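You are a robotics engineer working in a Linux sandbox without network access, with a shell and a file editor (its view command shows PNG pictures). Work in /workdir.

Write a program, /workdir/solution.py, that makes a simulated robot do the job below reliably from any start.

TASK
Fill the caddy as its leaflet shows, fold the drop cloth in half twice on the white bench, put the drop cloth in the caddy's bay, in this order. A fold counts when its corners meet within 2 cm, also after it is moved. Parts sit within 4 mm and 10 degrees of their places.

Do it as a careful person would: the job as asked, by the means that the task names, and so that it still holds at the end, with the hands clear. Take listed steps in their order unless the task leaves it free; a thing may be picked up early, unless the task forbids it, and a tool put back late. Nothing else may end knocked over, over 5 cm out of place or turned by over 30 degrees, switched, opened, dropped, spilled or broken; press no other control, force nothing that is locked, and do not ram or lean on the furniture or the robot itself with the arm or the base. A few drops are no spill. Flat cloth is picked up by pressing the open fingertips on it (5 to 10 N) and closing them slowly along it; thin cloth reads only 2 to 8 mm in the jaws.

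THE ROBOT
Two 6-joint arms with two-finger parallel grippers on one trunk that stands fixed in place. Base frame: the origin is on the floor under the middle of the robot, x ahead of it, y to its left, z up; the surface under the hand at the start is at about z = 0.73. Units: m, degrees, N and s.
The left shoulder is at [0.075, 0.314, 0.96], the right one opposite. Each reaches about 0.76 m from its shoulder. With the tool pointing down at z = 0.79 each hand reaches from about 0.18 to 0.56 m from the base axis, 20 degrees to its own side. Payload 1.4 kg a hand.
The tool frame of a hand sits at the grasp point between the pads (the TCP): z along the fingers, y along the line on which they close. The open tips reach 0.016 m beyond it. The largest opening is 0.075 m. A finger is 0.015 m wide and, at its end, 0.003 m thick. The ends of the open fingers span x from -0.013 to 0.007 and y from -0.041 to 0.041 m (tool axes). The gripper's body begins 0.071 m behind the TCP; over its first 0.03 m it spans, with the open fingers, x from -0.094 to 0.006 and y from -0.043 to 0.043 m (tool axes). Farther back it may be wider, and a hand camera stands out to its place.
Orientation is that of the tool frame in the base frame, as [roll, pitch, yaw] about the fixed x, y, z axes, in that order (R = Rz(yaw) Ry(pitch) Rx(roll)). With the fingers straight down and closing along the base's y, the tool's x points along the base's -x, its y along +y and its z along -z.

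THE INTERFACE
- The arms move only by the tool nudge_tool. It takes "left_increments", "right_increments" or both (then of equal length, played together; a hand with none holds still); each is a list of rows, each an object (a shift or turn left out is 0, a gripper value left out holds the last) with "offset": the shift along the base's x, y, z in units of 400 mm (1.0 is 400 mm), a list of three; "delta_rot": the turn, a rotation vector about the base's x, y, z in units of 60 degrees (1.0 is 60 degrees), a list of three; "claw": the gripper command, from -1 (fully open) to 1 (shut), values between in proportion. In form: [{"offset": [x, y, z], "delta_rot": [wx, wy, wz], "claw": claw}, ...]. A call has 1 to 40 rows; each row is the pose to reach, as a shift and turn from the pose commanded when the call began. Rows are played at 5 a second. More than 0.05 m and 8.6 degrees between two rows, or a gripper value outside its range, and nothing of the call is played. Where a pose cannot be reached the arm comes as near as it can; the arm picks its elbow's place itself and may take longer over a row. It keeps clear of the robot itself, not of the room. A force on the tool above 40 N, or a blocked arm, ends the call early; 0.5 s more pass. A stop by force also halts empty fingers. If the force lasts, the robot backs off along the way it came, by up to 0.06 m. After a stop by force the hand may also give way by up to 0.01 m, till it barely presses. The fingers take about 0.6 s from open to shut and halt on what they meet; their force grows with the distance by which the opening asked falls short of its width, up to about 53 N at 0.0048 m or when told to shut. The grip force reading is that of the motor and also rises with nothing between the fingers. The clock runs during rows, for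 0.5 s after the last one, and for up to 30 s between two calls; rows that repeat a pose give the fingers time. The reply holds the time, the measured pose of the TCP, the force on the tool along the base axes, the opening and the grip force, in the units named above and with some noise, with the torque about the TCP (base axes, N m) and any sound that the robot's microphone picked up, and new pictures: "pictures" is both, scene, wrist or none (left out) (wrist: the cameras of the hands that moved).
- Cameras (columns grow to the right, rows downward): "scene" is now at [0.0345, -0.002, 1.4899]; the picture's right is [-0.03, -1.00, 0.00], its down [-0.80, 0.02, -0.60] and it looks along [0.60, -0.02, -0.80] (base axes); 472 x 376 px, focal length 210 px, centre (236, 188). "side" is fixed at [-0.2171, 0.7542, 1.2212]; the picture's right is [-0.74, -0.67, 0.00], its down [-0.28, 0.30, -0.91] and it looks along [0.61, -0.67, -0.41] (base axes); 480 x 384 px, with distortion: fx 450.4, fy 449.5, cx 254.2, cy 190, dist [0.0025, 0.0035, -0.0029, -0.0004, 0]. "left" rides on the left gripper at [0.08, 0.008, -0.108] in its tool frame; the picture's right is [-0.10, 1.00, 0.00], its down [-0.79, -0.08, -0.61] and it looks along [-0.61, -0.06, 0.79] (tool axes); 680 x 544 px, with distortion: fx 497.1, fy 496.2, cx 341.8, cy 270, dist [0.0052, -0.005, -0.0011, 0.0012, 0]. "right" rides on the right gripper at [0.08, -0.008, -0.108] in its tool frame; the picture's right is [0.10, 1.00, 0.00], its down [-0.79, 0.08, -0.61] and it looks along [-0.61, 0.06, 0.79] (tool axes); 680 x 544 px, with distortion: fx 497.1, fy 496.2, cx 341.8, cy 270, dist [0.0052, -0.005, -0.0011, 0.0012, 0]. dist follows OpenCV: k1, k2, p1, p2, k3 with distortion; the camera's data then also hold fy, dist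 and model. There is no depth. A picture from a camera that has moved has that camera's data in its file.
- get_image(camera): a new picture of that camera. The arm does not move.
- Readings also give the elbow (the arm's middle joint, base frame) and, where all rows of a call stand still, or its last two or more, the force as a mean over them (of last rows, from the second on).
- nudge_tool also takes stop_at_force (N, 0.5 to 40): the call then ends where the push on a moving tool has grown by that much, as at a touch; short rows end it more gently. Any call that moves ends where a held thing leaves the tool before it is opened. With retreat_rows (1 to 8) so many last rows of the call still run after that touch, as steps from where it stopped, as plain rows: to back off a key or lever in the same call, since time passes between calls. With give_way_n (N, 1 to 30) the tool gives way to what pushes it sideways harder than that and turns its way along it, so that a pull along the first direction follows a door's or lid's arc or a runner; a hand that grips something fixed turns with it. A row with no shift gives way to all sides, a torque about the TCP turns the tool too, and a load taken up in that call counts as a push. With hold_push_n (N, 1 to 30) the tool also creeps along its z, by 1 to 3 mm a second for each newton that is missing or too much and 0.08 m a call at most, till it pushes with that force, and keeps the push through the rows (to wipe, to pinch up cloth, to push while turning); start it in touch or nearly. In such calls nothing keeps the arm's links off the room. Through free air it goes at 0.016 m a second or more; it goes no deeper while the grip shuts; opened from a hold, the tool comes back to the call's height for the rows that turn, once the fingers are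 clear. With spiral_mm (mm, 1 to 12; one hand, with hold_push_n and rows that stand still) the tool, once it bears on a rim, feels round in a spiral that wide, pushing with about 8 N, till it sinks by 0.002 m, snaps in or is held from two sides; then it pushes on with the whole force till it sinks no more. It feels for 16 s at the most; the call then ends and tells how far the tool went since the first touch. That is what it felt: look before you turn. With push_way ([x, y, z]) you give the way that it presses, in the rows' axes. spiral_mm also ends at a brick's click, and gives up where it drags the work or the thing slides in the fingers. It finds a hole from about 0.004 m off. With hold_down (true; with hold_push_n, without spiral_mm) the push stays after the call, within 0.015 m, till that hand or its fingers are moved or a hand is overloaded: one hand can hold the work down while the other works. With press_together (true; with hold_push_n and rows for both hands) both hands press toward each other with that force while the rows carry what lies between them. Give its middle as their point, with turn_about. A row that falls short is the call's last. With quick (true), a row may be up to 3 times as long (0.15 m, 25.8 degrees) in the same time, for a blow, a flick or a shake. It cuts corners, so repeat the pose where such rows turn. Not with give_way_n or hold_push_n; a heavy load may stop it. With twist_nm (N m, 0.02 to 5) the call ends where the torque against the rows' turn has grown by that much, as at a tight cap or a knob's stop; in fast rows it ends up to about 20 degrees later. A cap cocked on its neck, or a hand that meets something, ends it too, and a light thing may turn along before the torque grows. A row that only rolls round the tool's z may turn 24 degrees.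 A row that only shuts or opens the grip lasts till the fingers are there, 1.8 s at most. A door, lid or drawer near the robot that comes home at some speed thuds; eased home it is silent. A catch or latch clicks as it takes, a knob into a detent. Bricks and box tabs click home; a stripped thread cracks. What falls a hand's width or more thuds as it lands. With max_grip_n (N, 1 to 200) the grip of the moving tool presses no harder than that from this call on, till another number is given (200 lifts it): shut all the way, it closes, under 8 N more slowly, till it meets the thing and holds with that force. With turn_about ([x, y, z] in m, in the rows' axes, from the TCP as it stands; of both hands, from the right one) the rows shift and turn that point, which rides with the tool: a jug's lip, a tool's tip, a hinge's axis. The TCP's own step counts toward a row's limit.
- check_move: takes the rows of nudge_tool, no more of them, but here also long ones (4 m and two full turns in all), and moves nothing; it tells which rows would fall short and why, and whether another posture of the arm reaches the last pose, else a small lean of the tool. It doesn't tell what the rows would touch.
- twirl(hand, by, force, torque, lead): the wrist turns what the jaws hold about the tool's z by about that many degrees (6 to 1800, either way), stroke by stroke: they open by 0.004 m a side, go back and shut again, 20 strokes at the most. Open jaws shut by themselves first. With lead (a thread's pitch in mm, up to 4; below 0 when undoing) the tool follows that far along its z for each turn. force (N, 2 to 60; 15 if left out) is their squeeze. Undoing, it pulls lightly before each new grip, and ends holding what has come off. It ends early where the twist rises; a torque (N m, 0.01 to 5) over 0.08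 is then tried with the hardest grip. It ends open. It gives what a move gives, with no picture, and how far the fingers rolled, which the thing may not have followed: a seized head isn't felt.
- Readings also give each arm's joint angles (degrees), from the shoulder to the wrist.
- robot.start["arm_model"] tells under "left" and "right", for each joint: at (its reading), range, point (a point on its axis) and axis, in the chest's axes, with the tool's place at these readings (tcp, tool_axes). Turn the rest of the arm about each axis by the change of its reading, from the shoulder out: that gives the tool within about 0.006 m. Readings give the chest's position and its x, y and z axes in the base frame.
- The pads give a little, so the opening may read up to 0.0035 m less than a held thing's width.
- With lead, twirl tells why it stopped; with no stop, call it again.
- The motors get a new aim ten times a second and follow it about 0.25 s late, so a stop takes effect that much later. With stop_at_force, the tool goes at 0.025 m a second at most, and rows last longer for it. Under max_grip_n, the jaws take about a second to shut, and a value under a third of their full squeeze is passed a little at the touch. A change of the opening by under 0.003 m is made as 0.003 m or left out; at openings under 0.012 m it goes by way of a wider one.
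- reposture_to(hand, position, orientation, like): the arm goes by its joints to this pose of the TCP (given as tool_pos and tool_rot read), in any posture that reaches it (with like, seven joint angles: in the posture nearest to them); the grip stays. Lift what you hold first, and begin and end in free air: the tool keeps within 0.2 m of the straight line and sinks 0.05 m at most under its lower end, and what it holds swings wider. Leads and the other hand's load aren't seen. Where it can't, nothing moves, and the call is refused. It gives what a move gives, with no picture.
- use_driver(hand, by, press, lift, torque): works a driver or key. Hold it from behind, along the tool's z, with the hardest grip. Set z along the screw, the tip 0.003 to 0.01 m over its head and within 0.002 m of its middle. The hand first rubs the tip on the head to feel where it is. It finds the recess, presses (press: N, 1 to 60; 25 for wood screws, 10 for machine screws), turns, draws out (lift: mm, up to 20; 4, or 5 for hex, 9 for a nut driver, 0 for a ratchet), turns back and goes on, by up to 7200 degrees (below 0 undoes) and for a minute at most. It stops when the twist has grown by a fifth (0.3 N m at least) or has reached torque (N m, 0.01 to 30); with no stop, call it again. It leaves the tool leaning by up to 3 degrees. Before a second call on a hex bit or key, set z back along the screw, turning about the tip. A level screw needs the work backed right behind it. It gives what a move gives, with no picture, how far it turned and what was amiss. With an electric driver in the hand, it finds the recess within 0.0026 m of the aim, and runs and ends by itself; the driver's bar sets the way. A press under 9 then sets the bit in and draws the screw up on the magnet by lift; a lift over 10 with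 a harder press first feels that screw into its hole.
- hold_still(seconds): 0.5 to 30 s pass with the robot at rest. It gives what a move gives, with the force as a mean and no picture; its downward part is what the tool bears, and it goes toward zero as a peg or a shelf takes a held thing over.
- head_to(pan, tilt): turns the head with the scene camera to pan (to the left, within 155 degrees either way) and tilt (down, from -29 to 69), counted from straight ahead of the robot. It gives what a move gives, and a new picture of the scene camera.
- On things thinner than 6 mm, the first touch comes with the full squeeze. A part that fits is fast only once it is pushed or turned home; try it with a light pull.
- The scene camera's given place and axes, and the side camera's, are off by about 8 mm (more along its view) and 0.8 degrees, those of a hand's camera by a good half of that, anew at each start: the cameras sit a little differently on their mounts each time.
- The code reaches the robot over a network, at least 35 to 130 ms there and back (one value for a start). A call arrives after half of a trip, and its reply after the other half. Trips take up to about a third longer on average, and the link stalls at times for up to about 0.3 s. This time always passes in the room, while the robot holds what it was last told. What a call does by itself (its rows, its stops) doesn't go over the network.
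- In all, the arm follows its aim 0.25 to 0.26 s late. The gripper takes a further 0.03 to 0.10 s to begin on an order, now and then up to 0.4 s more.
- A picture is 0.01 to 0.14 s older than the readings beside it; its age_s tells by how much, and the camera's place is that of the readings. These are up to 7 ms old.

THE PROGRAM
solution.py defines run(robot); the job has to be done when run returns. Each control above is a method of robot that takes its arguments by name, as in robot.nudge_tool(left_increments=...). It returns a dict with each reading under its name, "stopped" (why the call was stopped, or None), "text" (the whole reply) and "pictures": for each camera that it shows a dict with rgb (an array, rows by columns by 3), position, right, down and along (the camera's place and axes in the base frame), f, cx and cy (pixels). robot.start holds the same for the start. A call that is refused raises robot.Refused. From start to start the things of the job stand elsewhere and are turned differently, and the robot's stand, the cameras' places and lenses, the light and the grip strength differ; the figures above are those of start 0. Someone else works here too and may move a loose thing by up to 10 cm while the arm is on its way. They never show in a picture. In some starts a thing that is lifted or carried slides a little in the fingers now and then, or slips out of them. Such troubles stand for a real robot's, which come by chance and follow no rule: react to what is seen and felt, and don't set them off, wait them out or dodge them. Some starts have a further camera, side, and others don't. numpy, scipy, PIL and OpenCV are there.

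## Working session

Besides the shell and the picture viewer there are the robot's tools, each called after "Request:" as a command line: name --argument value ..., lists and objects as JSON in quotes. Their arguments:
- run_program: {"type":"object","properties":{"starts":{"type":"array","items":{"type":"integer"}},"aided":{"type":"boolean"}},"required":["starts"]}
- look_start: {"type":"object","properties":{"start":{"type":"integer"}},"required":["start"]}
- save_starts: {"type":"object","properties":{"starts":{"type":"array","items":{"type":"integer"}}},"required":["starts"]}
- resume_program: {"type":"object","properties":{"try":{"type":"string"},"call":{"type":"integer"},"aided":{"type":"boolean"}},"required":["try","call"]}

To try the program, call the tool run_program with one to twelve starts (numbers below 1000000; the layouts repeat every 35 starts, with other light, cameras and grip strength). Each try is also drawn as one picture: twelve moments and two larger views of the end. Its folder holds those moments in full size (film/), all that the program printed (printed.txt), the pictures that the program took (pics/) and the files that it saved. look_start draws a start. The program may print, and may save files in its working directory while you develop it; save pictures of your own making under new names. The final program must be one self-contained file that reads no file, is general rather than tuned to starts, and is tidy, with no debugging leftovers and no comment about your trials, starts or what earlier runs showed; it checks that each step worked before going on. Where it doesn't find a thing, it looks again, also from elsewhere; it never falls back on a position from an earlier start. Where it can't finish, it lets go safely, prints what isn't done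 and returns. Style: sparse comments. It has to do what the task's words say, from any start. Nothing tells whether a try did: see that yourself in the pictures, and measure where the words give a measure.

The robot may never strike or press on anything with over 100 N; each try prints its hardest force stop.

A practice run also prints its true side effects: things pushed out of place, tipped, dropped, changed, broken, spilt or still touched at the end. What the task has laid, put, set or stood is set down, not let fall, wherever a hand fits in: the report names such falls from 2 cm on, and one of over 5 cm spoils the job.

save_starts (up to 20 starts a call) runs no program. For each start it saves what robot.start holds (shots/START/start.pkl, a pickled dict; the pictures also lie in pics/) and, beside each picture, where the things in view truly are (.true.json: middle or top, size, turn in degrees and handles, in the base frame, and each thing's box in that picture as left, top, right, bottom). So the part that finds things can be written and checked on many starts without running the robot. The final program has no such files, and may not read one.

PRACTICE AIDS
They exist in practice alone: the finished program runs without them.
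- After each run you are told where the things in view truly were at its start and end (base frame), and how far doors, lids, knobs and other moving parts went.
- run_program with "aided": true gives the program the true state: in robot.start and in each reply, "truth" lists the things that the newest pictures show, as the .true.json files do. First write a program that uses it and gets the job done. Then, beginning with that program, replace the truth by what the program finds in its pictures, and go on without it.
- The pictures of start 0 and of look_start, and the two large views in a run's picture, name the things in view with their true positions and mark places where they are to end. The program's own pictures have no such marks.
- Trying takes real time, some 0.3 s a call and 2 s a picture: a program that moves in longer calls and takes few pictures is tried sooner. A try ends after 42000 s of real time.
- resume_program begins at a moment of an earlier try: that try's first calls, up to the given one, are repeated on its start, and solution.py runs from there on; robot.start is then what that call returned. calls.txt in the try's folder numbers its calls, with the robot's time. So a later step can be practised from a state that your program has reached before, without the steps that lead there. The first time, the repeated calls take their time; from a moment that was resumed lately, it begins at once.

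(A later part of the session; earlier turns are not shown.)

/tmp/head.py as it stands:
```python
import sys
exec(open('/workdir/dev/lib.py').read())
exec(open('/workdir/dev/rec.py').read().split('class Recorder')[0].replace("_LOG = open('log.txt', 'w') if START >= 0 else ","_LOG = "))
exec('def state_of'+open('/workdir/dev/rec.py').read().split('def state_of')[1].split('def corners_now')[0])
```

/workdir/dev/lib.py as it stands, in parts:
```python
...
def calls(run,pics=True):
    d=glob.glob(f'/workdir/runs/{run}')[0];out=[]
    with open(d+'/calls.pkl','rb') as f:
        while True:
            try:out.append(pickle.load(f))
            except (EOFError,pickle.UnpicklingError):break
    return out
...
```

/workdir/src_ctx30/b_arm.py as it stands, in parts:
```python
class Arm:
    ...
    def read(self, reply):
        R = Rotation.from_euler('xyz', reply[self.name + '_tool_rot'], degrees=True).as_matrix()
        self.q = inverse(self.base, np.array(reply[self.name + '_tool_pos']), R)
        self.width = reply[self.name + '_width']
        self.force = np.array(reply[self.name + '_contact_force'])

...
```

View /tmp/s.png

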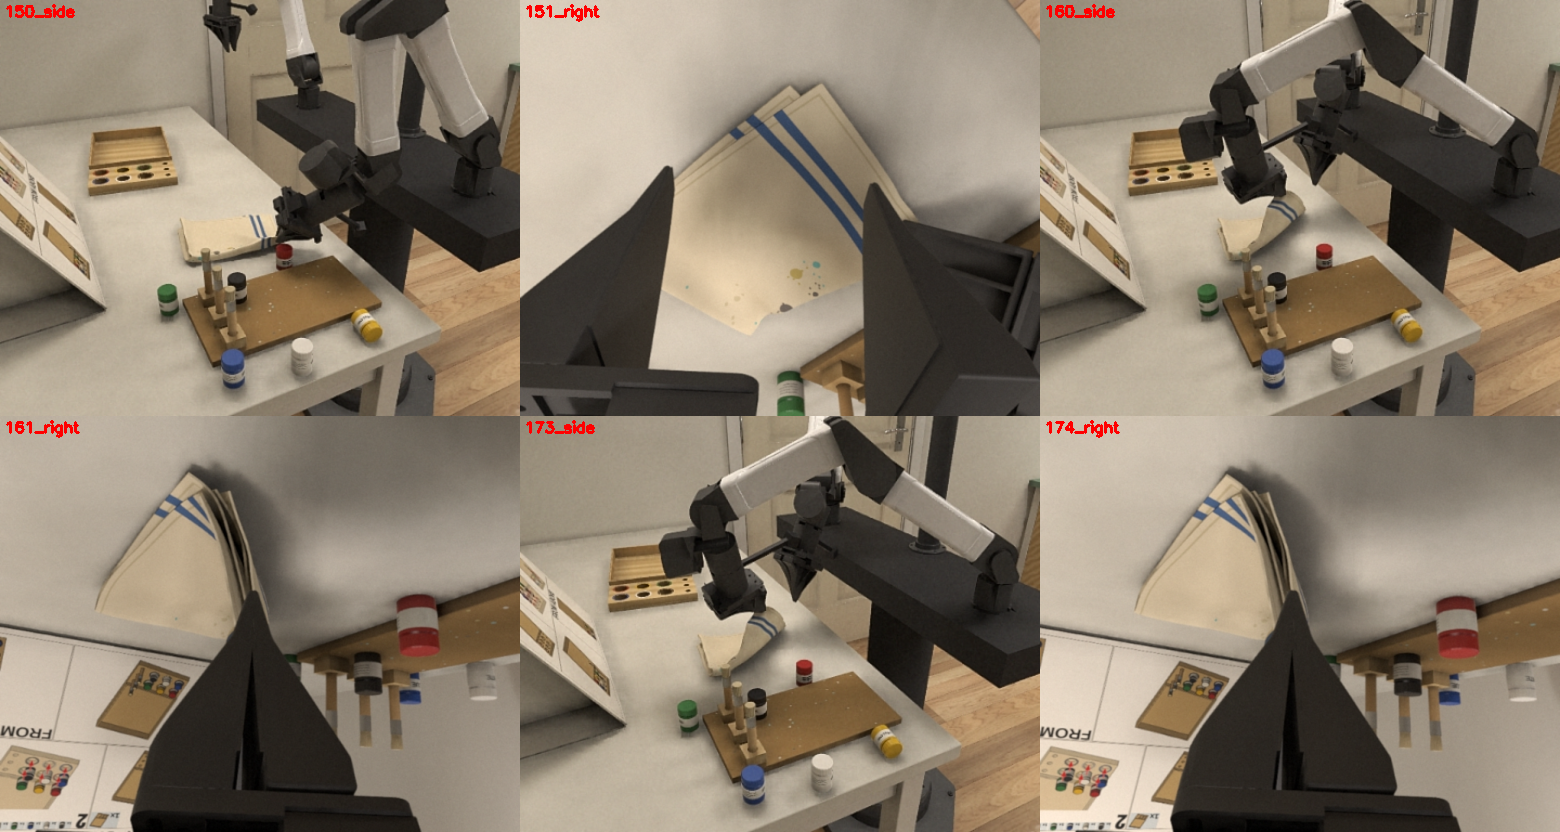

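```bash
cd /workdir; cat > /tmp/a.py <<'E'
exec(open("/tmp/head.py").read())
C=calls('041_start18')
for i in range(124,146):
    n,a,r=C[i]
    if n!='nudge_tool': continue
    rows=a.get('right_increments')
    print(i, 'L' if a.get('left_increments') else '-', rows and len(rows), rows and np.round(np.array(rows[-1].get('offset',[0,0,0]))*400), rows and np.round(np.array(rows[-1].get('delta_rot',[0,0,0]))*60), r['stopped'], np.round(r['right_tool_pos'],3), np.round(r['right_joint angles']), np.round(r['right_contact_force']))
print(C[128][2]['text'][:900]); print(C[129][2]['text'][:900])
E
OMP_NUM_THREADS=1 python /tmp/a.py
```

```text
125 - 26 [ 194.  660. -154.] [  5.   4. 105.] None [0.348 0.025 0.844] [46. 45.  0. 73. 56. 89. 17.] [-4. -7.  1.]
126 - 6 [-47.   7.   3.] [ 15. -26.  -9.] None [0.3   0.032 0.834] [ 57.  21.   0. 118.  11. 105.  31.] [ 3.  4. -2.]
127 L None None None None [0.302 0.034 0.835] [ 57.  21.   0. 118.  10. 105.  32.] [ 4.  3. -1.]
128 L None None None None [0.302 0.034 0.835] [ 57.  21.   0. 118.  10. 105.  32.] [ 4.  3. -1.]
129 - 6 [ 11.   4. -49.] [  5. -13.  -0.] None [0.305 0.036 0.831] [ 57.  21.   0. 120.   6. 106.  32.] [-0. -1.  2.]
130 - 8 [ 39.  12. -61.] [  4. -11.  -0.] None [0.305 0.037 0.83 ] [ 57.  22.   0. 120.   6. 106.  32.] [1. 1. 2.]
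131 - 6 [0. 0. 0.] [0. 0. 0.] None [0.305 0.036 0.829] [ 57.  22.   0. 120.   5. 107.  31.] [ 0. -1.  3.]
132 - 2 [0. 0. 0.] [0. 0. 0.] None [0.305 0.036 0.829] [ 57.  22.   0. 120.   5. 107.  31.] [ 1. -1.  1.]
135 - 4 [0. 0. 0.] [0. 0. 0.] None [0.305 0.035 0.828] [ 57.  22.   0. 120.   5. 107.  31.] [-0. -1.  2.]
136 - 8 [ 46.  14. -61.] [  4. -11.  -0.] None [0.305 0.035 0.828] [ 57.  22.   0. 120.   5. 107.  31.] [-0.  0.  2.]
137 - 6 [0. 0. 0.] [0. 0. 0.] None [0.305 0.035 0.828] [ 57.  22.   0. 120.   5. 107.  31.] [-0. -1.  3.]
138 - 2 [0. 0. 0.] [0. 0. 0.] None [0.305 0.035 0.828] [ 57.  22.   0. 120.   5. 107.  31.] [ 0. -1.  2.]
141 - 4 [0. 0. 0.] [0. 0. 0.] None [0.305 0.035 0.828] [ 57.  22.   0. 120.   5. 107.  31.] [-0. -1.  2.]
142 - 9 [ 60.  29. -50.] [  5. -12.  -1.] None [0.305 0.035 0.828] [ 57.  22.   0. 120.   5. 107.  31.] [-0. -1.  2.]
143 - 6 [0. 0. 0.] [0. 0. 0.] None [0.305 0.035 0.828] [ 57.  22.   0. 120.   5. 107.  31.] [-0. -2.  1.]
144 - 2 [0. 0. 0.] [0. 0. 0.] None [0.305 0.035 0.827] [ 57.  22.   0. 120.   5. 107.  31.] [-0. -0.  2.]
time: 273.0
left_tool_pos: [0.4189, 0.0712, 0.838]
left_tool_rot: [-166.7, -19.1, -175.6]
left_contact_force: [-8.3, 4.3, 0.4]
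left_wrist_torque: [-0.02, -0.14, -0.12]
left_width: 0.0036
left_grip_force: 51.3
left_joint angles: [22.2, 61.1, 0.0, 51.4, 78.7, 69.6, 26.8]
left_elbow: [0.2931, 0.205, 1.0869]
right_tool_pos: [0.3015, 0.0345, 0.835]
right_tool_rot: [174.5, 33.8, -160.4]
right_contact_force: [3.5, 3.3, -0.8]
right_wrist_torque: [-0.09, 0.04, 0.09]
right_width: 0.075
right_grip_force: 0.1
right_joint angles: [57.1, 21.0, 0.0, 118.1, 9.9, 105.1, 31.6]
right_elbow: [0.122, -0.2042, 1.206]
left joints allow a turn about the tool's z of: [150.0, -90.0]
chest position: [-0.0, 0.0001, 0.9601]
chest axes: [[1.0, 0.0, 0.0], [0.0, 1.0, 0.0], [0.0, 0.0, 1.0]]
head pan, tilt: [-35.1, 54.9]
time: 274.0
left_tool_pos: [0.4187, 0.0711, 0.838]
left_tool_rot: [-166.8, -19.2, -175.5]
left_contact_force: [-6.9, 3.1, -0.2]
left_wrist_torque: [-0.03, -0.14, -0.1]
left_width: 0.0036
left_grip_force: 50.5
left_joint angles: [22.2, 61.1, 0.0, 51.4, 78.7, 69.6, 26.9]
left_elbow: [0.2931, 0.205, 1.0869]
right_tool_pos: [0.3046, 0.0363, 0.8312]
right_tool_rot: [174.2, 35.9, -160.9]
right_contact_force: [-0.2, -0.8, 2.2]
right_wrist_torque: [0.04, 0.11, -0.01]
right_width: 0.075
right_grip_force: 0.1
right_joint angles: [57.4, 21.2, 0.0, 119.8, 6.2, 106.3, 31.6]
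right_elbow: [0.1221, -0.2031, 1.2058]
right hand out of reach, approached as far as the arm can: row 2 (row 2: the arm would meet the robot's body; short by 0.009 m and 3.0 degrees)
right joints allow a turn about the tool's z of: [80.0, -150.0]
chest position: [-0.0, 0.0001, 0.9601]
chest axes: [[1.0, 0.0, 0.0], [0.0, 1.0, 0.0],
```

```bash
cd /workdir; cat src/b_arm.py
```

```text
class Arm:
    """One arm: its calibration, and commands that lead each joint by its friction lag."""

    def __init__(self, name, start):
        self.name = name
        self.side = 1 if name == 'left' else -1
        self.base = np.array([0.06, 0.3 * self.side, 0])
        self.offsets, self.shift, self.tilt = np.zeros(6), np.zeros(3), np.zeros(3)
        self.read(start)
        self.aim = self.q.copy()
        self.opening = OPEN
        self.lag = np.stack([np.zeros(6), radians([0.25, 1.1, 0.8, 0.6, 0.7, 0.7])], 1)
        self.lag_cov = np.tile(np.diag(radians([0.3, 0.25]) ** 2), (6, 1, 1))
        camera = start['pictures'][name]
        p, R = forward(self.base, self.q)[:2]
        self.eye = R.T @ (camera['position'] - p), R.T @ camera_axes(camera)
        self.attempt, self.failures, self.shyness = None, [], 0

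    @contextmanager
    def wary(self):
        """If the step fails, keep away from the pose that was attempted, and from the trunk if the arm was stopped."""
        try:
            yield
        except Trouble as trouble:
            log('TROUBLE', trouble)  #D
            self.failures.append(self.attempt)
            self.shyness += 0.005 * isinstance(trouble, Blocked)

    def take_heart(self):
        self.failures, self.shyness = [], 0

    def read(self, reply):
        R = Rotation.from_euler('xyz', reply[self.name + '_tool_rot'], degrees=True).as_matrix()
        self.q = inverse(self.base, np.array(reply[self.name + '_tool_pos']), R)
        self.width = reply[self.name + '_width']
        self.force = np.array(reply[self.name + '_contact_force'])

    @property
    def mount(self):
        """The shift and turn by which the whole arm is off."""
        pivot, R = self.base + 0.96 * UP, turn(self.tilt + [0.002 * self.side, -0.015, 0])
        return pivot - R @ pivot + self.shift, R

    def chain(self, q=None):
        """Like forward, but as the arm truly stands."""
        origin, M = self.mount
        p, R, points, axes = forward(self.base, (self.q if q is None else q) + self.offsets)
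        return p @ M.T + origin, M @ R, points @ M.T + origin, axes @ M.T

    def pose(self, q=None):
        return self.chain(q)[:2]

    def joints(self, p, R):
        origin, M = self.mount
        return inverse(self.base, (p - origin) @ M, M.T @ R) - self.offsets

    def slack(self, p, R):
        """How far the joints stay from their limits, in radians; negative out of reach."""
        return margins(self.joints(p, R)).min(-1)

    def jacobian(self, point):
        """How a point that rides with the tool moves with each joint."""
        _, _, origins, axes = self.chain()
        return np.cross(axes, point - origins).T

    def raised(self, p, R, z):
        """The pose lifted to at least that height, and drawn in as far as the reach demands."""
        if z <= p[2]:
            return p, R
        points = at_height(p, z) - np.outer(np.arange(0, 0.15, 0.005), level(bearing(p - self.base)))
        return points[np.argmax(self.slack(points, R) > 0.03)], R

    def line(self, poses, start=None):
        """Joint path along straight lines through the poses."""
        q = self.q if start is None else start
        path, (p0, R0) = [q[None]], self.pose(q)
        for p, R in poses:
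            w = turn_of(R @ R0.T)
            t = np.linspace(0, 1, 2 + int(max(norm(p - p0) / 0.01, norm(w) / 0.04)))[1:, None]
            path.append(self.joints(p0 + t * (p - p0), turn(t * w) @ R0))
            p0, R0 = p, R
        return self.checked(np.vstack(path))

    def arc(self, pose, start=None):
        """Joint path that turns all joints evenly."""
        q, goal = self.q if start is None else start, self.joints(*pose)
        return self.checked(np.linspace(q, goal, 2 + int(np.abs(goal - q).max() / 0.03)))

    def checked(self, path):
        if (margins(path[1:]) + [0, 0, 0.2, 0, 0, 0]).min() < -0.07:
            raise Trouble(f'the {self.name} hand cannot reach')
        return path

    def effort(self, path):
        """Progress along a joint path, in rows at full speed."""
        p, R = forward(self.base, path)[:2]
        shifts, turns = norm(np.diff(p, axis=0), axis=1), norm(turn_of(R[1:] @ R[:-1].mT), axis=1)
        return np.r_[0, np.cumsum(np.maximum(shifts / 0.04, turns / 0.125) + 1e-6)]

    def lead(self, path):
        """Commands that drag the joints along the path."""
        middle, half = self.lag.T
        aims, aim, q = [], self.aim, self.q
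        for goal in path:
            moving = np.abs(goal - q) > 0.08 * half + radians(0.02)
            aim = np.where(moving, goal + middle + half * np.sign(goal - q), aim)
            q = np.where(moving, goal, q)
            aims.append(np.clip(aim, JOINT_LOW, JOINT_HIGH))
        return aims

    def pushing(self, force):
        """The command with which the fingertips press with this force where they are."""
        p, R, origins, axes = forward(self.base, self.q + self.offsets)
        give = np.cross(axes, p + 0.014 * R[:, 2] - origins) @ force / STIFFNESS
        middle, half = self.lag.T
        return self.q + middle + give + np.clip(give, -half, half)

    def learn(self, before, aims):
        """Update each joint's dead band from the lag that is left after a free move."""
        middle, half = self.lag.T
        if np.abs(self.aim - self.q - middle).max() > radians(5):
            return
        q, way = before, np.zeros(6)
        for aim in aims:
            dragged = np.clip(q, aim - middle - half, aim - middle + half)
            way = np.where(np.abs(dragged - q) > 1e-4, np.sign(dragged - q), way)
            q = dragged
        for j in np.flatnonzero(way):
            h = np.array([1, way[j]])
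            travel = min(np.abs(self.q - before).max(), 0.5)
            cov = self.lag_cov[j] + np.diag(radians([0.3, 0.15]) ** 2) * (travel + 0.02)
            gain = cov @ h / (h @ cov @ h + radians(0.15) ** 2)
            self.lag[j] += gain * (self.aim[j] - self.q[j] - h @ self.lag[j])
            self.lag_cov[j] = cov - np.outer(gain, h @ cov)
        self.lag[:, 1] = np.clip(self.lag[:, 1], radians(0.1), radians(2))
        self.lag[:, 0] = np.clip(self.lag[:, 0], *(self.aim - self.q + np.outer([-1.2, 1.2], self.lag[:, 1])))

    def forget_aim(self):
        """The robot has reset its command to about where the arm is."""
        self.aim = self.q.copy()
        self.lag[:, 0] = 0
        self.lag_cov[:] = np.diag(radians([0.6, 0.1]) ** 2)


def camera_axes(picture):
    u, _, vt = np.linalg.svd(np.c_[picture['right'], picture['down'], picture['along']])
    return u @ vt


class Body:
    """Plays joint paths on the robot."""

    def __init__(self, robot):
        self.robot = robot
        self.left, self.right = self.arms = Arm('left', robot.start), Arm('right', robot.start)
        self.reply = robot.start

    def call(self, control, **arguments):
        self.reply = getattr(self.robot, control)(**arguments)
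        for arm in self.arms:
            arm.read(self.reply)
        return self.reply

    def send(self, aims, openings=None, **options):
        """One call through the commanded joint angles; steps that are too long are split."""
        poses = {arm: [forward(arm.base, q)[:2] for q in [arm.aim, *aims[arm]]] for arm in aims}
        count = len(next(iter(aims.values())))
        widths = {arm: np.r_[arm.opening, np.broadcast_to((openings or {}).get(arm, arm.opening), count)] for arm in aims}
        rows = {arm: [] for arm in aims}
        for i in range(count):
            steps = {arm: (way[i + 1][0] - way[i][0], turn_of(way[i + 1][1] @ way[i][1].T)) for arm, way in poses.items()}
            parts = 1 + int(max(max(norm(d) / 0.049, norm(w) / 0.147) for d, w in steps.values()))
            for arm, (d, w) in steps.items():
                p, R = poses[arm][i]
                rows[arm] += [(p + t * d, turn(t * w) @ R, widths[arm][i + 1]) for t in np.arange(1, parts + 1) / parts]
        origin = {arm: poses[arm][0] for arm in aims}
        total = len(next(iter(rows.values())))
        for first in range(0, total, 40):
            arguments = dict(options)
            if first + 40 < total:
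                arguments.pop('pictures', None)
            for arm in aims:
                p0, R0 = origin[arm]
                arguments[arm.name + '_increments'] = [
                    {'offset': ((p - p0) / 0.4).tolist(), 'delta_rot': (turn_of(R @ R0.T) * 3 / pi).tolist(),
                     'claw': float(np.clip(1 - 2 * width / OPEN, -1, 1))} for p, R, width in rows[arm][first:first + 40]]
                origin[arm] = rows[arm][first:first + 40][-1][:2]
            reply = self.call('nudge_tool', **arguments)
            short = [arm for arm in self.arms if reply['stopped'] or f'{arm.name} hand out of reach' in reply['text']]
            for arm in aims:
                arm.aim, arm.opening = aims[arm][-1], widths[arm][-1]
            for arm in short:
                arm.forget_aim()
            if short:
                return False
        return True

    def move(self, paths, speed=1.0, openings=None, free=True, rest=0, **options):
        """Run joint paths together, easing in and out. False if the robot stopped short."""
        efforts = {arm: arm.effort(path) for arm, path in paths.items()}
        length = max(effort[-1] for effort in efforts.values()) / speed
        pace = [1.0]
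        while sum(pace) < length:
            i = np.arange(len(pace) + 1)
            pace = np.minimum(1, np.minimum(0.5 * (i + 1), 0.25 * 2.0 ** i[::-1]))
        t = np.r_[np.cumsum(pace) / sum(pace), np.ones(rest)]
        before = {arm: arm.q for arm in paths}
        aims = {arm: arm.lead(np.stack([np.interp(t * efforts[arm][-1], efforts[arm], joint) for joint in path.T], 1))
                for arm, path in paths.items()}
        done = self.send(aims, openings, **options)
        if done and free:
            for arm in paths:
                arm.learn(before[arm], aims[arm])
        return done

    def reach(self, goals, within=0.002, tries=3, speed=0.5, **options):
        """Straight to the goal poses, then correct what is left."""
        for _ in range(tries):
            if not self.move({arm: arm.line([pose]) for arm, pose in goals.items()}, speed, **options):
                return False
            goals = {arm: (p, R) for arm, (p, R) in goals.items()
                     if norm(arm.pose()[0] - p) > within or norm(turn_of(arm.pose()[1] @ R.T)) > 10 * within}
            if not goals:
                break
        return True

    def inch(self, arm, *steps, free=True, **options):
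        """Turn a few joints by these steps in turn, while their friction holds the others."""
        middle, half = arm.lag.T
        before, q, aims = arm.q, arm.q, []
        for step in steps:
            rows = 2 + int(np.abs(step).max() / 0.015)
            aims += list(q + middle + half * np.sign(step) + np.outer(np.arange(1, rows + 1) / rows, step))
            q = q + step
        done = self.send({arm: aims + aims[-1:]}, **options)
        if done and free:
            arm.learn(before, aims)
        return done

    def ease(self, *arms):
        """Stop pushing, without moving."""
        return self.send({arm: [arm.q + arm.lag[:, 0]] * 2 for arm in arms})

    def grip(self, openings, rows=1, **options):
        """Change the openings evenly over some rows while the arms stand still."""
        ramps = {arm: np.linspace(min(arm.opening, arm.width) if width < arm.width else arm.width, width, rows + 1)[1:]
                 for arm, width in openings.items()}
        return self.send({arm: [arm.aim] * rows for arm in openings}, ramps, **options)
```

```bash
cd /workdir; cat src/p_cloth.py
```

```text
# ------------------------------------------------------ hands for the cloth

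TIP = np.array([0.001, 0, 0.0145])


def attitude(heading, lean, towards=None):
    """A hand's heading, and the level vector by which its fingers lean."""
    heading = np.asarray(heading)
    return np.concatenate([heading[..., None], lean * level(heading if towards is None else towards)[..., :2]], -1)


def attitude_of(R):
    lean = np.arccos(-R[2, 2]) * unit(R[:2, 2])
    return np.r_[bearing(-turn([-lean[1], lean[0], 0]) @ R[:, 0]), lean]


def tip_pose(tips, attitudes):
    """Tool poses whose fingertips rest on these points."""
    heading, x, y = np.moveaxis(attitudes, -1, 0)
    R = turn(np.stack([y, -x, 0 * x], -1)) @ hand_frame(heading, 0)
    return tips - R @ TIP + UP * 0.0055 * np.abs(R[..., 2, :1]), R


def unwound(arm, point, heading):
    """The heading, within half a turn of the arm's direction to the point."""
    outward = bearing(point - arm.base)
    return outward + wrap(heading - outward)


def present(arm):
    """Where the fingertips are, and the hand's attitude."""
    p, R = arm.pose()
    heading, *lean = attitude_of(R)
    return p + R @ TIP, np.r_[unwound(arm, p, heading), lean]


def shortfalls(world, arm, pose, width, pressing=False):
    """By how much the joints' play and the room round hand and wrist fall short of what is wanted, in metres."""
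    q, spheres = arm.joints(*pose), hand_spheres(width)
    spheres = spheres[spheres[:, 2] < -0.01]
    centres, radii = arm_spheres(arm.chain(q), width)
    return [*(0.1 * (0.16 - margins(q))).T, pressing * 0.05 * (-0.85 - q[:, 2]),
            0.016 - trunk_clearance(arm, spheres, *pose), 0.018 - world.clearance(spheres, *pose),
            0.012 - (world.distance(centres[:, WRIST_SPHERES]) - radii[WRIST_SPHERES]).min(-1)]


def fit_attitudes(world, tips, wishes, weights, width, pressing=False, yaw=0.0):
    """Hand poses along the ways of the fingertips, with attitudes as near to the wishes as reach and room allow.

    The weights are for heading, lean along yaw and lean across it. Also gives the worst shortfall.
    """
    arms, wish = list(tips), np.array(list(wishes.values()))

    def judge(x):
        changes = (x - 10).reshape(wish.shape)
        poses = {arm: tip_pose(np.array(tips[arm]), attitudes) for arm, attitudes in zip(arms, wish + changes)}
        lacks = [lack for arm in arms for lack in shortfalls(world, arm, poses[arm], width, pressing)]
        postures = {arm: arm.q for arm in world.arms if arm.opening == 0} | {arm: arm.joints(*poses[arm]) for arm in arms}
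        if len(postures) > 1:
            lacks.append(0.025 - arms_gap(postures, width))
        return changes, poses, np.maximum(lacks, 0)

    def residuals(x):
        changes, poses, lacks = judge(x)
        slopes = [30 * pressing * R[:, 2, 1] for _, R in poses.values()]
        bends = 2 * np.diff(changes, axis=1, prepend=changes[:, :1])
        return np.vstack([150 * lacks, *slopes, *(changes @ about(EAST, yaw) * weights).mT, *bends.mT]).T.ravel()

    # The unknowns are kept away from zero because the solver's steps are relative.
    x, count = np.full(wish.size, 10.0), wish.shape[1]
    near = np.eye(count) + np.eye(count, k=-1)
    pattern = np.tile(np.kron(near, np.ones((len(residuals(x)) // count, 3))), len(arms))
    fits = []
    for nudges in np.random.default_rng(0).uniform(-0.1, 0.1, (5, len(arms), 1, 3)) * np.arange(5)[:, None, None, None]:
        fits.append(least_squares(residuals, x + np.repeat(nudges, count, 1).ravel(), jac_sparsity=pattern,
                                  bounds=(8.9, 11.1), diff_step=1e-3, max_nfev=40, ftol=1e-3))
        changes, poses, lacks = judge(min(fits, key=lambda fit: fit.cost).x)
        if lacks.max() < 0.004:
            break
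    log('   GAPS %.3f' % lacks.max(), np.unravel_index(lacks.argmax(), lacks.shape) if lacks.max() > .004 else '', ' | '.join(' '.join('%d/%d' % (np.degrees(d[0]), np.degrees(norm(d[1:]))) for d in (c[-1:] if count < 5 else c[[3, 6, 9, -1]])) for c in changes))  #D
    return poses, lacks.max()


class Sites:
    """Many places on the bench, to be rated as places for the cloth."""

    def __init__(self, world, xs, ys, yaws):
        self.world = world
        self.x, self.y, self.yaw = (a.ravel() for a in np.meshgrid(xs, ys, radians(yaws)))

    def at(self, along, across, height=0):
        return np.c_[self.x, self.y, 0 * self.x + BENCH + height] + along * level(self.yaw) + across * level(self.yaw + pi / 2)

    def clutter(self, along, across, front=0.225):
        """How much there is in the way of cloth that lies between these bounds."""
        ground = np.array([self.at(x, y) for x in np.linspace(*along, 9) for y in np.linspace(*across, 9)])
        _, _, board, caddy = self.world.regions(ground)
        return (6 * board.mean(0) + 20 * caddy.mean(0) + 150 * np.maximum(0, 0.012 - self.world.distance(ground + 0.03 * UP).min(0))
                + 100 * np.maximum(0, self.world.sheet.place[0] - front - ground[..., 0].min(0)))

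    def strain(self, arm, spot, heading, lean, towards, width, twists=(0,), leans=(0,)):
        """How much a hand lacks of reach and room; at a price it may twist, and lean outwards. Angles in degrees."""
        tips, costs = self.at(*spot), []
        wish = attitude(self.yaw + radians(heading), radians(lean), self.yaw + radians(towards))
        for twist, more in product(twists, leans):
            pose = tip_pose(tips, wish + attitude(0 * self.yaw + radians(twist), radians(more), bearing(tips - arm.base)))
            costs.append(100 * np.maximum(np.max(shortfalls(self.world, arm, pose, width, spot[2] < 0.005), 0), 0) + (abs(twist) + more) / 30)
        return np.min(costs, 0)

    def off_board(self, along, across):
        """By how much a rectangle's sides come too near to the board."""
        sides = self.world.board.local(np.array([self.at(x, y) for x in np.linspace(*along, 9) for y in across]))
        return np.maximum(0, 0.01 - box_distance(sides, (-0.075, -0.145, -1), (0.075, 0.145, 1)).min(0))

    def best(self, cost):
        i = cost.argmin()
        log('   GAPS SITE %.3f %.3f %.0f cost %.2f' % (self.x[i], self.y[i], np.degrees(self.yaw[i]), cost[i]))  #D
        return self.x[i], self.y[i], self.yaw[i]


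def first_site(world, left, right):
    """Where the cloth is to lie after the first fold: aslant between caddy and board, handy for both arms."""
    sites = Sites(world, np.arange(0.3, 0.43, 0.015), np.arange(0, 0.2, 0.01), np.arange(-75, -44, 5))
    sides, give = (-0.15, 0.15), ((0, 15, 30), (0, 15, 30, 45))
    cost = 2 * sites.clutter((-0.03, 0.2), sides, 0.265) + 200 * sites.off_board((0, 0.2), sides) + 60 * sites.off_board((-0.04, 0), sides)
    cost += sites.strain(left, (-0.035, 0.129, 0.18), -90, 20, -40, 0, *give) + sites.strain(left, (0.185, 0.129, 0.009), -90, 10, -90, 0, *give)
    cost += sites.strain(right, (-0.035, -0.129, 0.18), 90, 23, 140, 0) + sites.strain(right, (0.185, -0.129, 0.009), 90, 20, 120, 0)
    cost += sites.strain(left, (0.017, 0, 0.002), 0, 27, 0, 0.04) + sites.strain(right, (0.178, 0, 0.003), 180, 20, 180, 0.04, (0, -15))
    return Half(sites.best(cost + np.abs(sites.yaw - radians(-50)) + 5 * np.abs(sites.x - 0.345)))


def second_site(world, right):
    """Where the cloth is to lie after the second fold, so that the right hand gets at its crease and its corners."""
    sites = Sites(world, np.arange(0.31, 0.38, 0.015), np.arange(-0.105, 0.12, 0.015), np.arange(-45, 1, 7.5))
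    cost = sites.clutter((-0.01, 0.21), (-0.05, 0.155))
    cost += np.min([sites.strain(right, (0.168, 0.128, 0.009), heading, lean, 60, 0) + lean / 40 + (180 - heading) / 60
                    for heading in (165, 145, 125) for lean in (0, 15, 30, 40)], 0)
    cost += np.maximum(sites.strain(right, (0.03, 0.02, 0.016), 35, 42, 35, 0.07), sites.strain(right, (0, 0, 0.04), 35, 42, 35, 0.07))
    return Quarter(sites.best(cost + 2 * np.abs(sites.yaw - radians(-10)) + 10 * np.abs(sites.x - 0.34) + 10 * np.maximum(0, -0.05 - sites.y)))
```

```bash
cd /workdir; cat src/e_world.py src/f_hands.py
```

```text
# ----------------------------------------------------------- room to move

DEPTH = 0.018
WRIST_SPHERES = slice(10, 13)


class Part:
    """A paint pot (named by its colour) or a brush (numbered), maybe sunk in a hole."""

    def __init__(self, name, foot, axis=UP, sunk=0):
        self.name, self.foot, self.axis = name, np.array(foot, float), np.array(axis, float)
        self.is_pot, self.sunk = name in PAINTS, sunk
        self.radius, self.length = (0.015, 0.044) if self.is_pot else (0.007, 0.098)

    def __str__(self):
        return f'the {self.name} pot' if self.is_pot else f'brush {self.name + 1}'

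    @property
    def upright(self):
        return self.axis[2] > 0.8

    @property
    def middle(self):
        return self.along(self.length / 2)

    def along(self, distance):
        return self.foot + np.multiply.outer(distance, self.axis)

    def moved(self, p, R):
        return Part(self.name, R @ self.foot + p, R @ self.axis, self.sunk)

    def seen_from(self, p, R):
        return Part(self.name, (self.foot - p) @ R, self.axis @ R, self.sunk)

    def reversed(self):
        return Part(self.name, self.along(self.length), -self.axis)

    def levelled(self):
        """Exactly standing or lying, if it nearly is."""
        axis = unit(self.axis * ([0, 0, 1] if abs(self.axis[2]) > 0.99 else [1, 1, 0] if abs(self.axis[2]) < 0.1 else 1))
        return Part(self.name, self.middle - axis * self.length / 2, axis, self.sunk)

    def distance(self, points):
        return cylinder_distance(points - self.middle, self.axis, self.radius, self.length)

    def spheres(self):
        centres = self.along(np.linspace(self.radius, self.length - self.radius, int(self.length / self.radius)))
        return np.c_[centres, np.full(len(centres), 1.1 * self.radius)]


def outside(*excesses):
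    return np.sqrt(sum(np.maximum(e, 0) ** 2 for e in excesses)) + np.minimum(reduce(np.maximum, excesses), 0)


def box_distance(points, low, high):
    return outside(*(np.maximum(a - x, x - b) for x, a, b in zip(np.moveaxis(points, -1, 0), low, high)))


def cylinder_distance(offsets, axis, radius, length):
    axial = offsets @ axis
    radial = np.sqrt(np.abs(np.einsum('...i,...i', offsets, offsets) - axial ** 2))
    return outside(radial - radius, np.abs(axial) - length / 2)


@cache
def hand_spheres(width):
    """The hand as spheres (x, y, z, radius) in the tool frame."""
    spheres = [(80, 0, -108, 24), (45, 0, -125, 14), (-44, 0, -120, 34), (-44, 0, -165, 42)]
    spheres += [(x, y, -86, 17) for x in (-79, -55, -31, -8) for y in (-42, -14, 14, 42)]
    for z, front, thick in ((15, -5, 3), (8, -10, 4.5), (0, -17, 5.5), (-8, -24, 7), (-17, -32, 9), (-28, -42, 14),
                            (-40, -53, 19), (-52, -66, 24), (-64, -82, 24)):
        pad = [(x, 0) for x in np.linspace(front, 6.5, 2 + int(-front / 11))]
        back = [(6.5, thick), (front / 2, 0.7 * thick), (front, 0.3 * thick)]
        spheres += [(x, side * (500 * width + y), z, 0.5) for x, y in pad + back for side in (1, -1)]
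    return np.array(spheres) / 1000


def placed(spheres, p, R):
    return spheres[:, :3] @ R.mT + p[..., None, :]


class World:
    """What is known about the bench."""

    def __init__(self, caddy, board, sheet, arms=()):
        self.arms = arms
        self.caddy, self.board, self.sheet = self.landmarks = caddy, board, sheet
        self.parts = {i: self.brush_at_home(i) for i in range(3)}
        self.done = set()

    def brush_at_home(self, i):
        return Part(i, self.board.world([0.052 * (i - 1), 0.105, Board.TOP]), sunk=DEPTH)

    def seat(self, name):
        """The part as it is to sit in the caddy."""
        return Part(name, self.caddy.world([*Caddy.HOLES[name][:2], Caddy.FLOOR]), sunk=DEPTH)

    def regions(self, points):
        """Which points lie over the bench, the cloth, the board and the caddy."""
        sheet, board, caddy = (mark.local(points)[..., :2] for mark in (self.sheet, self.board, self.caddy))
        bench = (np.abs(points[..., 0] - self.sheet.place[0]) < 0.27) & (np.abs(points[..., 1] + 0.1) < 0.7)
        return bench, *((np.abs(at) < half).all(-1) for at, half in ((sheet, Sheet.HALF), (board, (0.075, 0.145)), (caddy, (0.105, 0.188))))

    def floor(self, points):
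        bench, sheet, board, caddy = self.regions(points)
        block = caddy & (self.caddy.local(points)[..., 1] < -0.078)
        return BENCH + np.select([block, caddy, board, sheet, bench], [Caddy.TOP, Caddy.FLOOR, Board.TOP, 0.001, 0], np.nan)

    def albedo(self, points):
        """The colour of the ground as a multiple of the bench's."""
        bench, sheet, board, caddy = (region[..., None] for region in self.regions(points))
        bench = bench & (points[..., 1:2] < self.board.place[1] + 0.15)
        return np.select([caddy, board, sheet, bench], np.array(
            [(0.8, 0.69, 0.53), (0.77, 0.63, 0.44), (1.22, 1.19, 1.11), (1, 1, 1)]), np.nan)

    def distance(self, points, skip=()):
        """From points to the nearest thing other than the bench top; exact up to some centimetres."""
        def near(centre, radius):
            return box_distance(centre, low, high) < radius + 0.07

        flat = points.reshape(-1, 3).T.copy()
        low, high = flat.min(1, initial=9), flat.max(1, initial=-9)
        sheet = self.sheet.local(points)
        gaps = [np.maximum(0.82 * (Sheet.HALF[0] + 0.02 + 0.7 * sheet[..., 2] - sheet[..., 0]), np.abs(sheet[..., 1] + 0.03) - 0.27)]
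        if near(self.caddy.frame[0], 0.215):
            at = self.caddy.local(points)
            gaps += [np.maximum(box_distance(at, (-0.105, -0.078, -1), (0.105, 0.188, Caddy.RIM)),
                                -box_distance(at, (-0.1, -0.073, Caddy.FLOOR), (0.1, 0.183, 1))),
                     box_distance(at, (-0.105, -0.188, -1), (0.105, -0.078, Caddy.TOP))]
        if near(self.board.frame[0], 0.165):
            at = self.board.local(points)
            gaps += [box_distance(at, (-0.075, -0.145, -1), (0.075, 0.145, Board.TOP)),
                     box_distance(at, (-0.067, 0.09, -1), (0.067, 0.12, 0.03))]
        gaps += [part.distance(points) for name, part in self.parts.items() if name not in skip and near(part.middle, 0.03)]
        return reduce(np.minimum, gaps)

    def clearance(self, spheres, p, R, skip=()):
        points = placed(spheres, p, R)
        return (np.minimum(self.distance(points, skip), points[..., 2] - BENCH + 0.004) - spheres[:, 3]).min(-1)


def arm_spheres(posture, width):
    """Centres and radii of spheres that cover an arm, for one or many postures."""
    p, R, (_, shoulder, elbow, knuckle, wrist, _), axes = posture
    knob = elbow + 0.06 * unit(np.cross(knuckle - elbow, axes[2]))
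    links = [(a + t * (b - a), r) for a, b, r in ((shoulder, elbow, 0.04), (knob, knuckle, 0.035)) for t in (0.2, 0.4, 0.6, 0.8)]
    links += [(elbow, 0.075), (knob, 0.048), (knuckle, 0.045), (wrist, 0.04), (wrist + 0.06 * axes[4], 0.038)]
    hand = hand_spheres(width)
    hand = hand[(hand[:, 3] > 0.01) | (np.arange(len(hand)) % 7 == 0)]
    centres = np.concatenate([np.stack([centre for centre, _ in links], -2), placed(hand, p, R)], -2)
    return centres, np.r_[[r for _, r in links], hand[:, 3]]


def arms_gap(postures, width):
    """Room between the arms: the lesser of the true one and the one that the robot reckons with."""
    gaps = []
    for true in (0, 1):
        (a, ra), (b, rb) = (arm_spheres(arm.chain(q) if true else forward(arm.base, q), width) for arm, q in postures.items())
        squares = (a * a).sum(-1)[..., None] + (b * b).sum(-1)[..., None, :] - 2 * a @ b.mT
        gaps.append((np.sqrt(np.abs(squares)) - ra[:, None] - rb).min((-1, -2)))
    return np.minimum(*gaps)


def trunk_clearance(arm, spheres, p, R):
    """Distance to the robot's own trunk: the lesser of the true one and the one that the robot reckons with."""
    points = np.array([placed(spheres, p, R) + 0.004 * EAST, placed(spheres, *forward(arm.base, arm.joints(p, R))[:2])])
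    plate = box_distance(points, (-1, -0.405, 0.79), (0.167, 0.405, 0.86))
    shoulder = cylinder_distance(points - arm.base - 1.05 * UP, UP, 0.09, 0.4)
    return (np.minimum(plate, shoulder) - spheres[:, 3]).min((0, -1)) - arm.shyness


class Worker(Body):
    """Moves about the bench and looks at it."""

    def __init__(self, robot):
        super().__init__(robot)
        self.world = None

    def picture(self, arm):
        """What the arm's camera shows now."""
        pictures = self.reply.get('pictures') or {}
        if arm.name not in pictures:
            pictures = self.robot.get_image(camera=arm.name)['pictures']
        return View(pictures[arm.name], arm).hide_gripper()

    def look_round(self, pan, tilt):
        return View(self.call('head_to', pan=pan, tilt=tilt)['pictures']['scene'])

    def parking(self, arm):
        out = radians(72) * arm.side
        return at_height(arm.base + 0.33 * level(out), 0.98), hand_frame(out, 0.1)

    def route(self, arm, pose, load=None, start=None):
        """The lowest joint path to the pose that keeps clear of everything."""
        spheres = hand_spheres(max(arm.opening, arm.width))
        spheres = spheres if load is None else np.vstack([spheres, load.spheres()])
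        skip = () if load is None else (load.name,)
        start = arm.q if start is None else start
        ends = arm.pose(start), pose
        best = -1, None
        for z in np.arange(min(ends[0][0][2], pose[0][2]), 1.02, 0.025):
            over = [arm.raised(p, R, z) for p, R in ends]
            try:
                rise = arm.line(over[:1], start)
                across = arm.arc(over[1], rise[-1])
                path = np.vstack([rise, across, arm.line([pose], across[-1])])
            except Trouble:
                continue
            p, R = arm.pose(path)
            wanted = np.minimum(0.02, 0.25 * np.minimum(norm(p - p[0], axis=1), norm(p - p[-1], axis=1)))
            margins = self.world.clearance(spheres, p, R, skip) - wanted, 4 * (trunk_clearance(arm, spheres, p, R) - 0.4 * wanted)
            margin = min(m.min() - min(0, m[0], m[-1]) for m in margins)
            best = max(best, (margin, path), key=lambda option: option[0])
            if margin >= -0.001:
                break
        if best[0] < -0.015:
            raise Trouble(f'no free way for the {arm.name} hand')
        return best[1]

    def detour(self, arm, pose, other):
        """A joint path to the pose that also keeps clear of the other arm."""
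        best = -1, None
        for back in (0, 0.09, 0.18, 0.24):
            via = pose[0] + back * (0.3 * UP - level(bearing(pose[0] - arm.base))), pose[1]
            if trunk_clearance(arm, hand_spheres(OPEN), *via) < 0.012:
                via = pose[0] + back * (0.3 * UP + arm.side * NORTH), pose[1]
            with suppress(Trouble):
                path = self.route(arm, via)
                path = np.vstack([path, arm.line([pose], path[-1])])
                best = max(best, (arms_gap({arm: path, other: other.q}, 0.05).min(), path), key=lambda option: option[0])
            if best[0] > 0.018:
                break
        log('   GAPS sidle %.3f back %.2f' % (best[0], back))  #D
        if best[0] < 0.005:
            raise Trouble(f'the {other.name} arm is in the way')
        return best[1]

    def travel(self, goals, load=None, speed=1.0, stay=False, **options):
        """An idle arm makes way, unless it holds something or is to stay."""
        paths = {arm: self.route(arm, pose, load) for arm, pose in goals.items()}
        for idle in set(self.arms) - set(goals):
            if stay or idle.opening == 0:
                paths = {arm: self.detour(arm, pose, idle) for arm, pose in goals.items()}
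            elif arms_gap({**paths, idle: idle.q}, OPEN).min() < 0.06:
                self.move({idle: self.route(idle, self.parking(idle))})
        self.move(paths, speed, **options)
        for arm, (p, _) in goals.items():
            if norm(arm.pose()[0] - p) > 0.03:
                raise Blocked(f'the {arm.name} hand was stopped on its way')

    def park(self, *arms):
        away = {arm: self.parking(arm) for arm in arms if norm(arm.pose()[0] - self.parking(arm)[0]) > 0.05}
        if away:
            self.travel(away)

    def viewpoint(self, arm, target, distance, swing, pitch, lowest=0.9, row=130):
        """The usable pose nearest to one that shows target in that row, swing degrees off the arm's direction."""
        swings, pitches, distances = (a.ravel() for a in np.meshgrid(
            np.arange(-60, 61, 15), np.arange(-25, 46, 10), np.arange(-0.09, 0.16, 0.03)))
        R = hand_frame(bearing(target - arm.base) + radians(swing + swings), radians(pitches))
        ray = R @ arm.eye[1] @ unit(np.array([0, (row - 270) / 497, 1]))
        p = target - ray * (distance + distances)[:, None] - R @ arm.eye[0]
        cost = np.abs(swings) / 30 + np.abs(pitches - pitch) / 20 + np.abs(distances) / 0.05
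        cost += 100 * ((arm.slack(p, R) < 0.08) | (p[:, 2] < lowest) | (trunk_clearance(arm, hand_spheres(OPEN), p, R) < 0.02))
        cost += 100 * (self.world.clearance(hand_spheres(OPEN), p, R) < 0.03) + 100 * (np.abs(bearing(p - arm.base)) > 1.6)
        best = cost.argmin()
        return (p[best], R[best]) if cost[best] < 100 else None

    def overview(self):
        """Rough places of caddy, board and cloth from the head camera."""
        self.move({arm: arm.arc(self.parking(arm)) for arm in self.arms}, openings={arm: OPEN for arm in self.arms})
        for pan, tilt in ((0, 56), (-12, 50), (12, 62)):
            view = self.look_round(pan, tilt)
            found = [find_landmark(Caddy([0.47, -0.35, 0]), view, radians(np.arange(0, 360, 6))),
                     find_landmark(Board([0.42, 0.28, 0]), view, radians(np.arange(-180, 0, 6))),
                     find_landmark(Sheet([0.45, 0.05, 0]), view, radians(np.arange(-24, 25, 4)))]
            if min(share for _, share in found) > 0.35:
                return World(*(mark for mark, _ in found), self.arms)
        raise Trouble('caddy, board and cloth were not all found')

    def look_down(self):
        """Pictures of the landmarks from high up and from many sides, with the postures."""
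        world = self.world
        holes, board, sheet = world.caddy.world([0, -0.12, 0.02]), world.board.frame[0], world.sheet
        wishes = {self.left: [(board + [-0.06, 0, 0], 0.42, 0, -15), (board + [-0.14, 0.02, 0], 0.36, 10, -25),
                              (board + [0.03, 0.03, 0], 0.36, 50, -5), (board + [0.17, 0.02, 0], 0.36, 0, -15),
                              (board + [0.13, 0, 0], 0.32, -50, 5), (board + [0.1, -0.03, 0], 0.3, 30, 25),
                              (sheet.world([0.08, 0.05, 0]), 0.34, 0, 25), (sheet.world([-0.13, 0.12, 0]), 0.33, -30, 5)],
                  self.right: [(holes, 0.36, 0, -5), (holes, 0.26, -45, 5), (holes, 0.22, 0, 35), (holes, 0.24, 45, 15),
                               (sheet.world([-0.1, -0.08, 0]), 0.33, 20, 5), (sheet.world([0.1, -0.08, 0]), 0.32, -20, 25),
                               (holes, 0.2, 15, -15), (world.caddy.frame[0], 0.36, -15, 15)]}
        shots = {arm: [] for arm in self.arms}
        for pair in zip(*wishes.values()):
            goals = {arm: self.viewpoint(arm, *wish) or self.parking(arm) for arm, wish in zip(wishes, pair)}
            if goals[self.left][0][1] - goals[self.right][0][1] < 0.25:
                goals[self.right] = self.parking(self.right)
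            self.move({arm: arm.arc(pose) for arm, pose in goals.items()}, rest=1, pictures='wrist')
            for arm in goals:
                shots[arm].append((self.reply['pictures'][arm.name], arm.q))
        return shots

    def look_across(self):
        """Low pictures from where each arm reaches over to the other's side."""
        world, views = self.world, []
        for arm, mark in ((self.right, world.board), (self.left, world.caddy)):
            for x, y, pitch, swing in ((0.3, 0.02, 0.4, 0.4), (0.35, 0.08, 0.6, 0)):
                p = np.array([x, 0.5 * world.sheet.place[1] - 0.02 - y * arm.side, 0.875])
                heading = bearing(p - arm.base)
                heading += np.clip(wrap(bearing(mark.frame[0] - p) - heading), -swing, swing)
                with suppress(Trouble):
                    self.travel({arm: (p, hand_frame(heading, pitch))}, rest=1, pictures='wrist')
                    views.append(self.picture(arm))
        return views

    def refine(self, sightings, views):
        """Adjust all to these sightings, and then to ever closer ones in the views."""
        world = self.world
        for scale in (20, 6, 2):
            adjust(sightings, self.arms, world.landmarks, scale)
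        for reach in (5, 3, 2):
            sightings = [s for view in views for s in sight(view, world.landmarks, reach)]
            adjust(sightings, self.arms, world.landmarks, reach / 4)
        world.parts = {i: world.brush_at_home(i) for i in range(3)}
        return sightings

    def survey(self):
        """Calibrate both arms on the landmarks. Gives the left hand's pictures from above."""
        world, views, sightings = self.world, [], []
        for (arm, shots), mark in zip(self.look_down().items(), (world.board, world.caddy)):
            if not calibrate_eye(arm, [picture for picture, _ in shots]):
                raise Trouble(f'the {arm.name} camera does not show its fingers')
            own = [View(picture, arm, q).hide_gripper() for picture, q in shots]
            if calibrate_arm(arm, own, mark) < 150:
                raise Trouble(f'the {arm.name} camera does not show its landmark')
            sheet = sweep(world.sheet, own, 0.04, 0.004, radians(np.arange(-4, 5)), 4)[0][1]
            sightings += [s for view in own for s in sight(view, [mark])]
            sightings += [(view, world.sheet, *rest) for view in own for _, _, *rest in sight(view, [sheet], 5)]
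            views += own
        sightings = self.refine(sightings, views)
        low = [view for view in self.look_across() if lock_on(view, world.landmarks, 35)]
        log('low views', len(low))  #D
        self.refine(sightings + [s for view in low for s in sight(view, world.landmarks)], views + low)
        return [view for view in views if view.arm is self.left]
```

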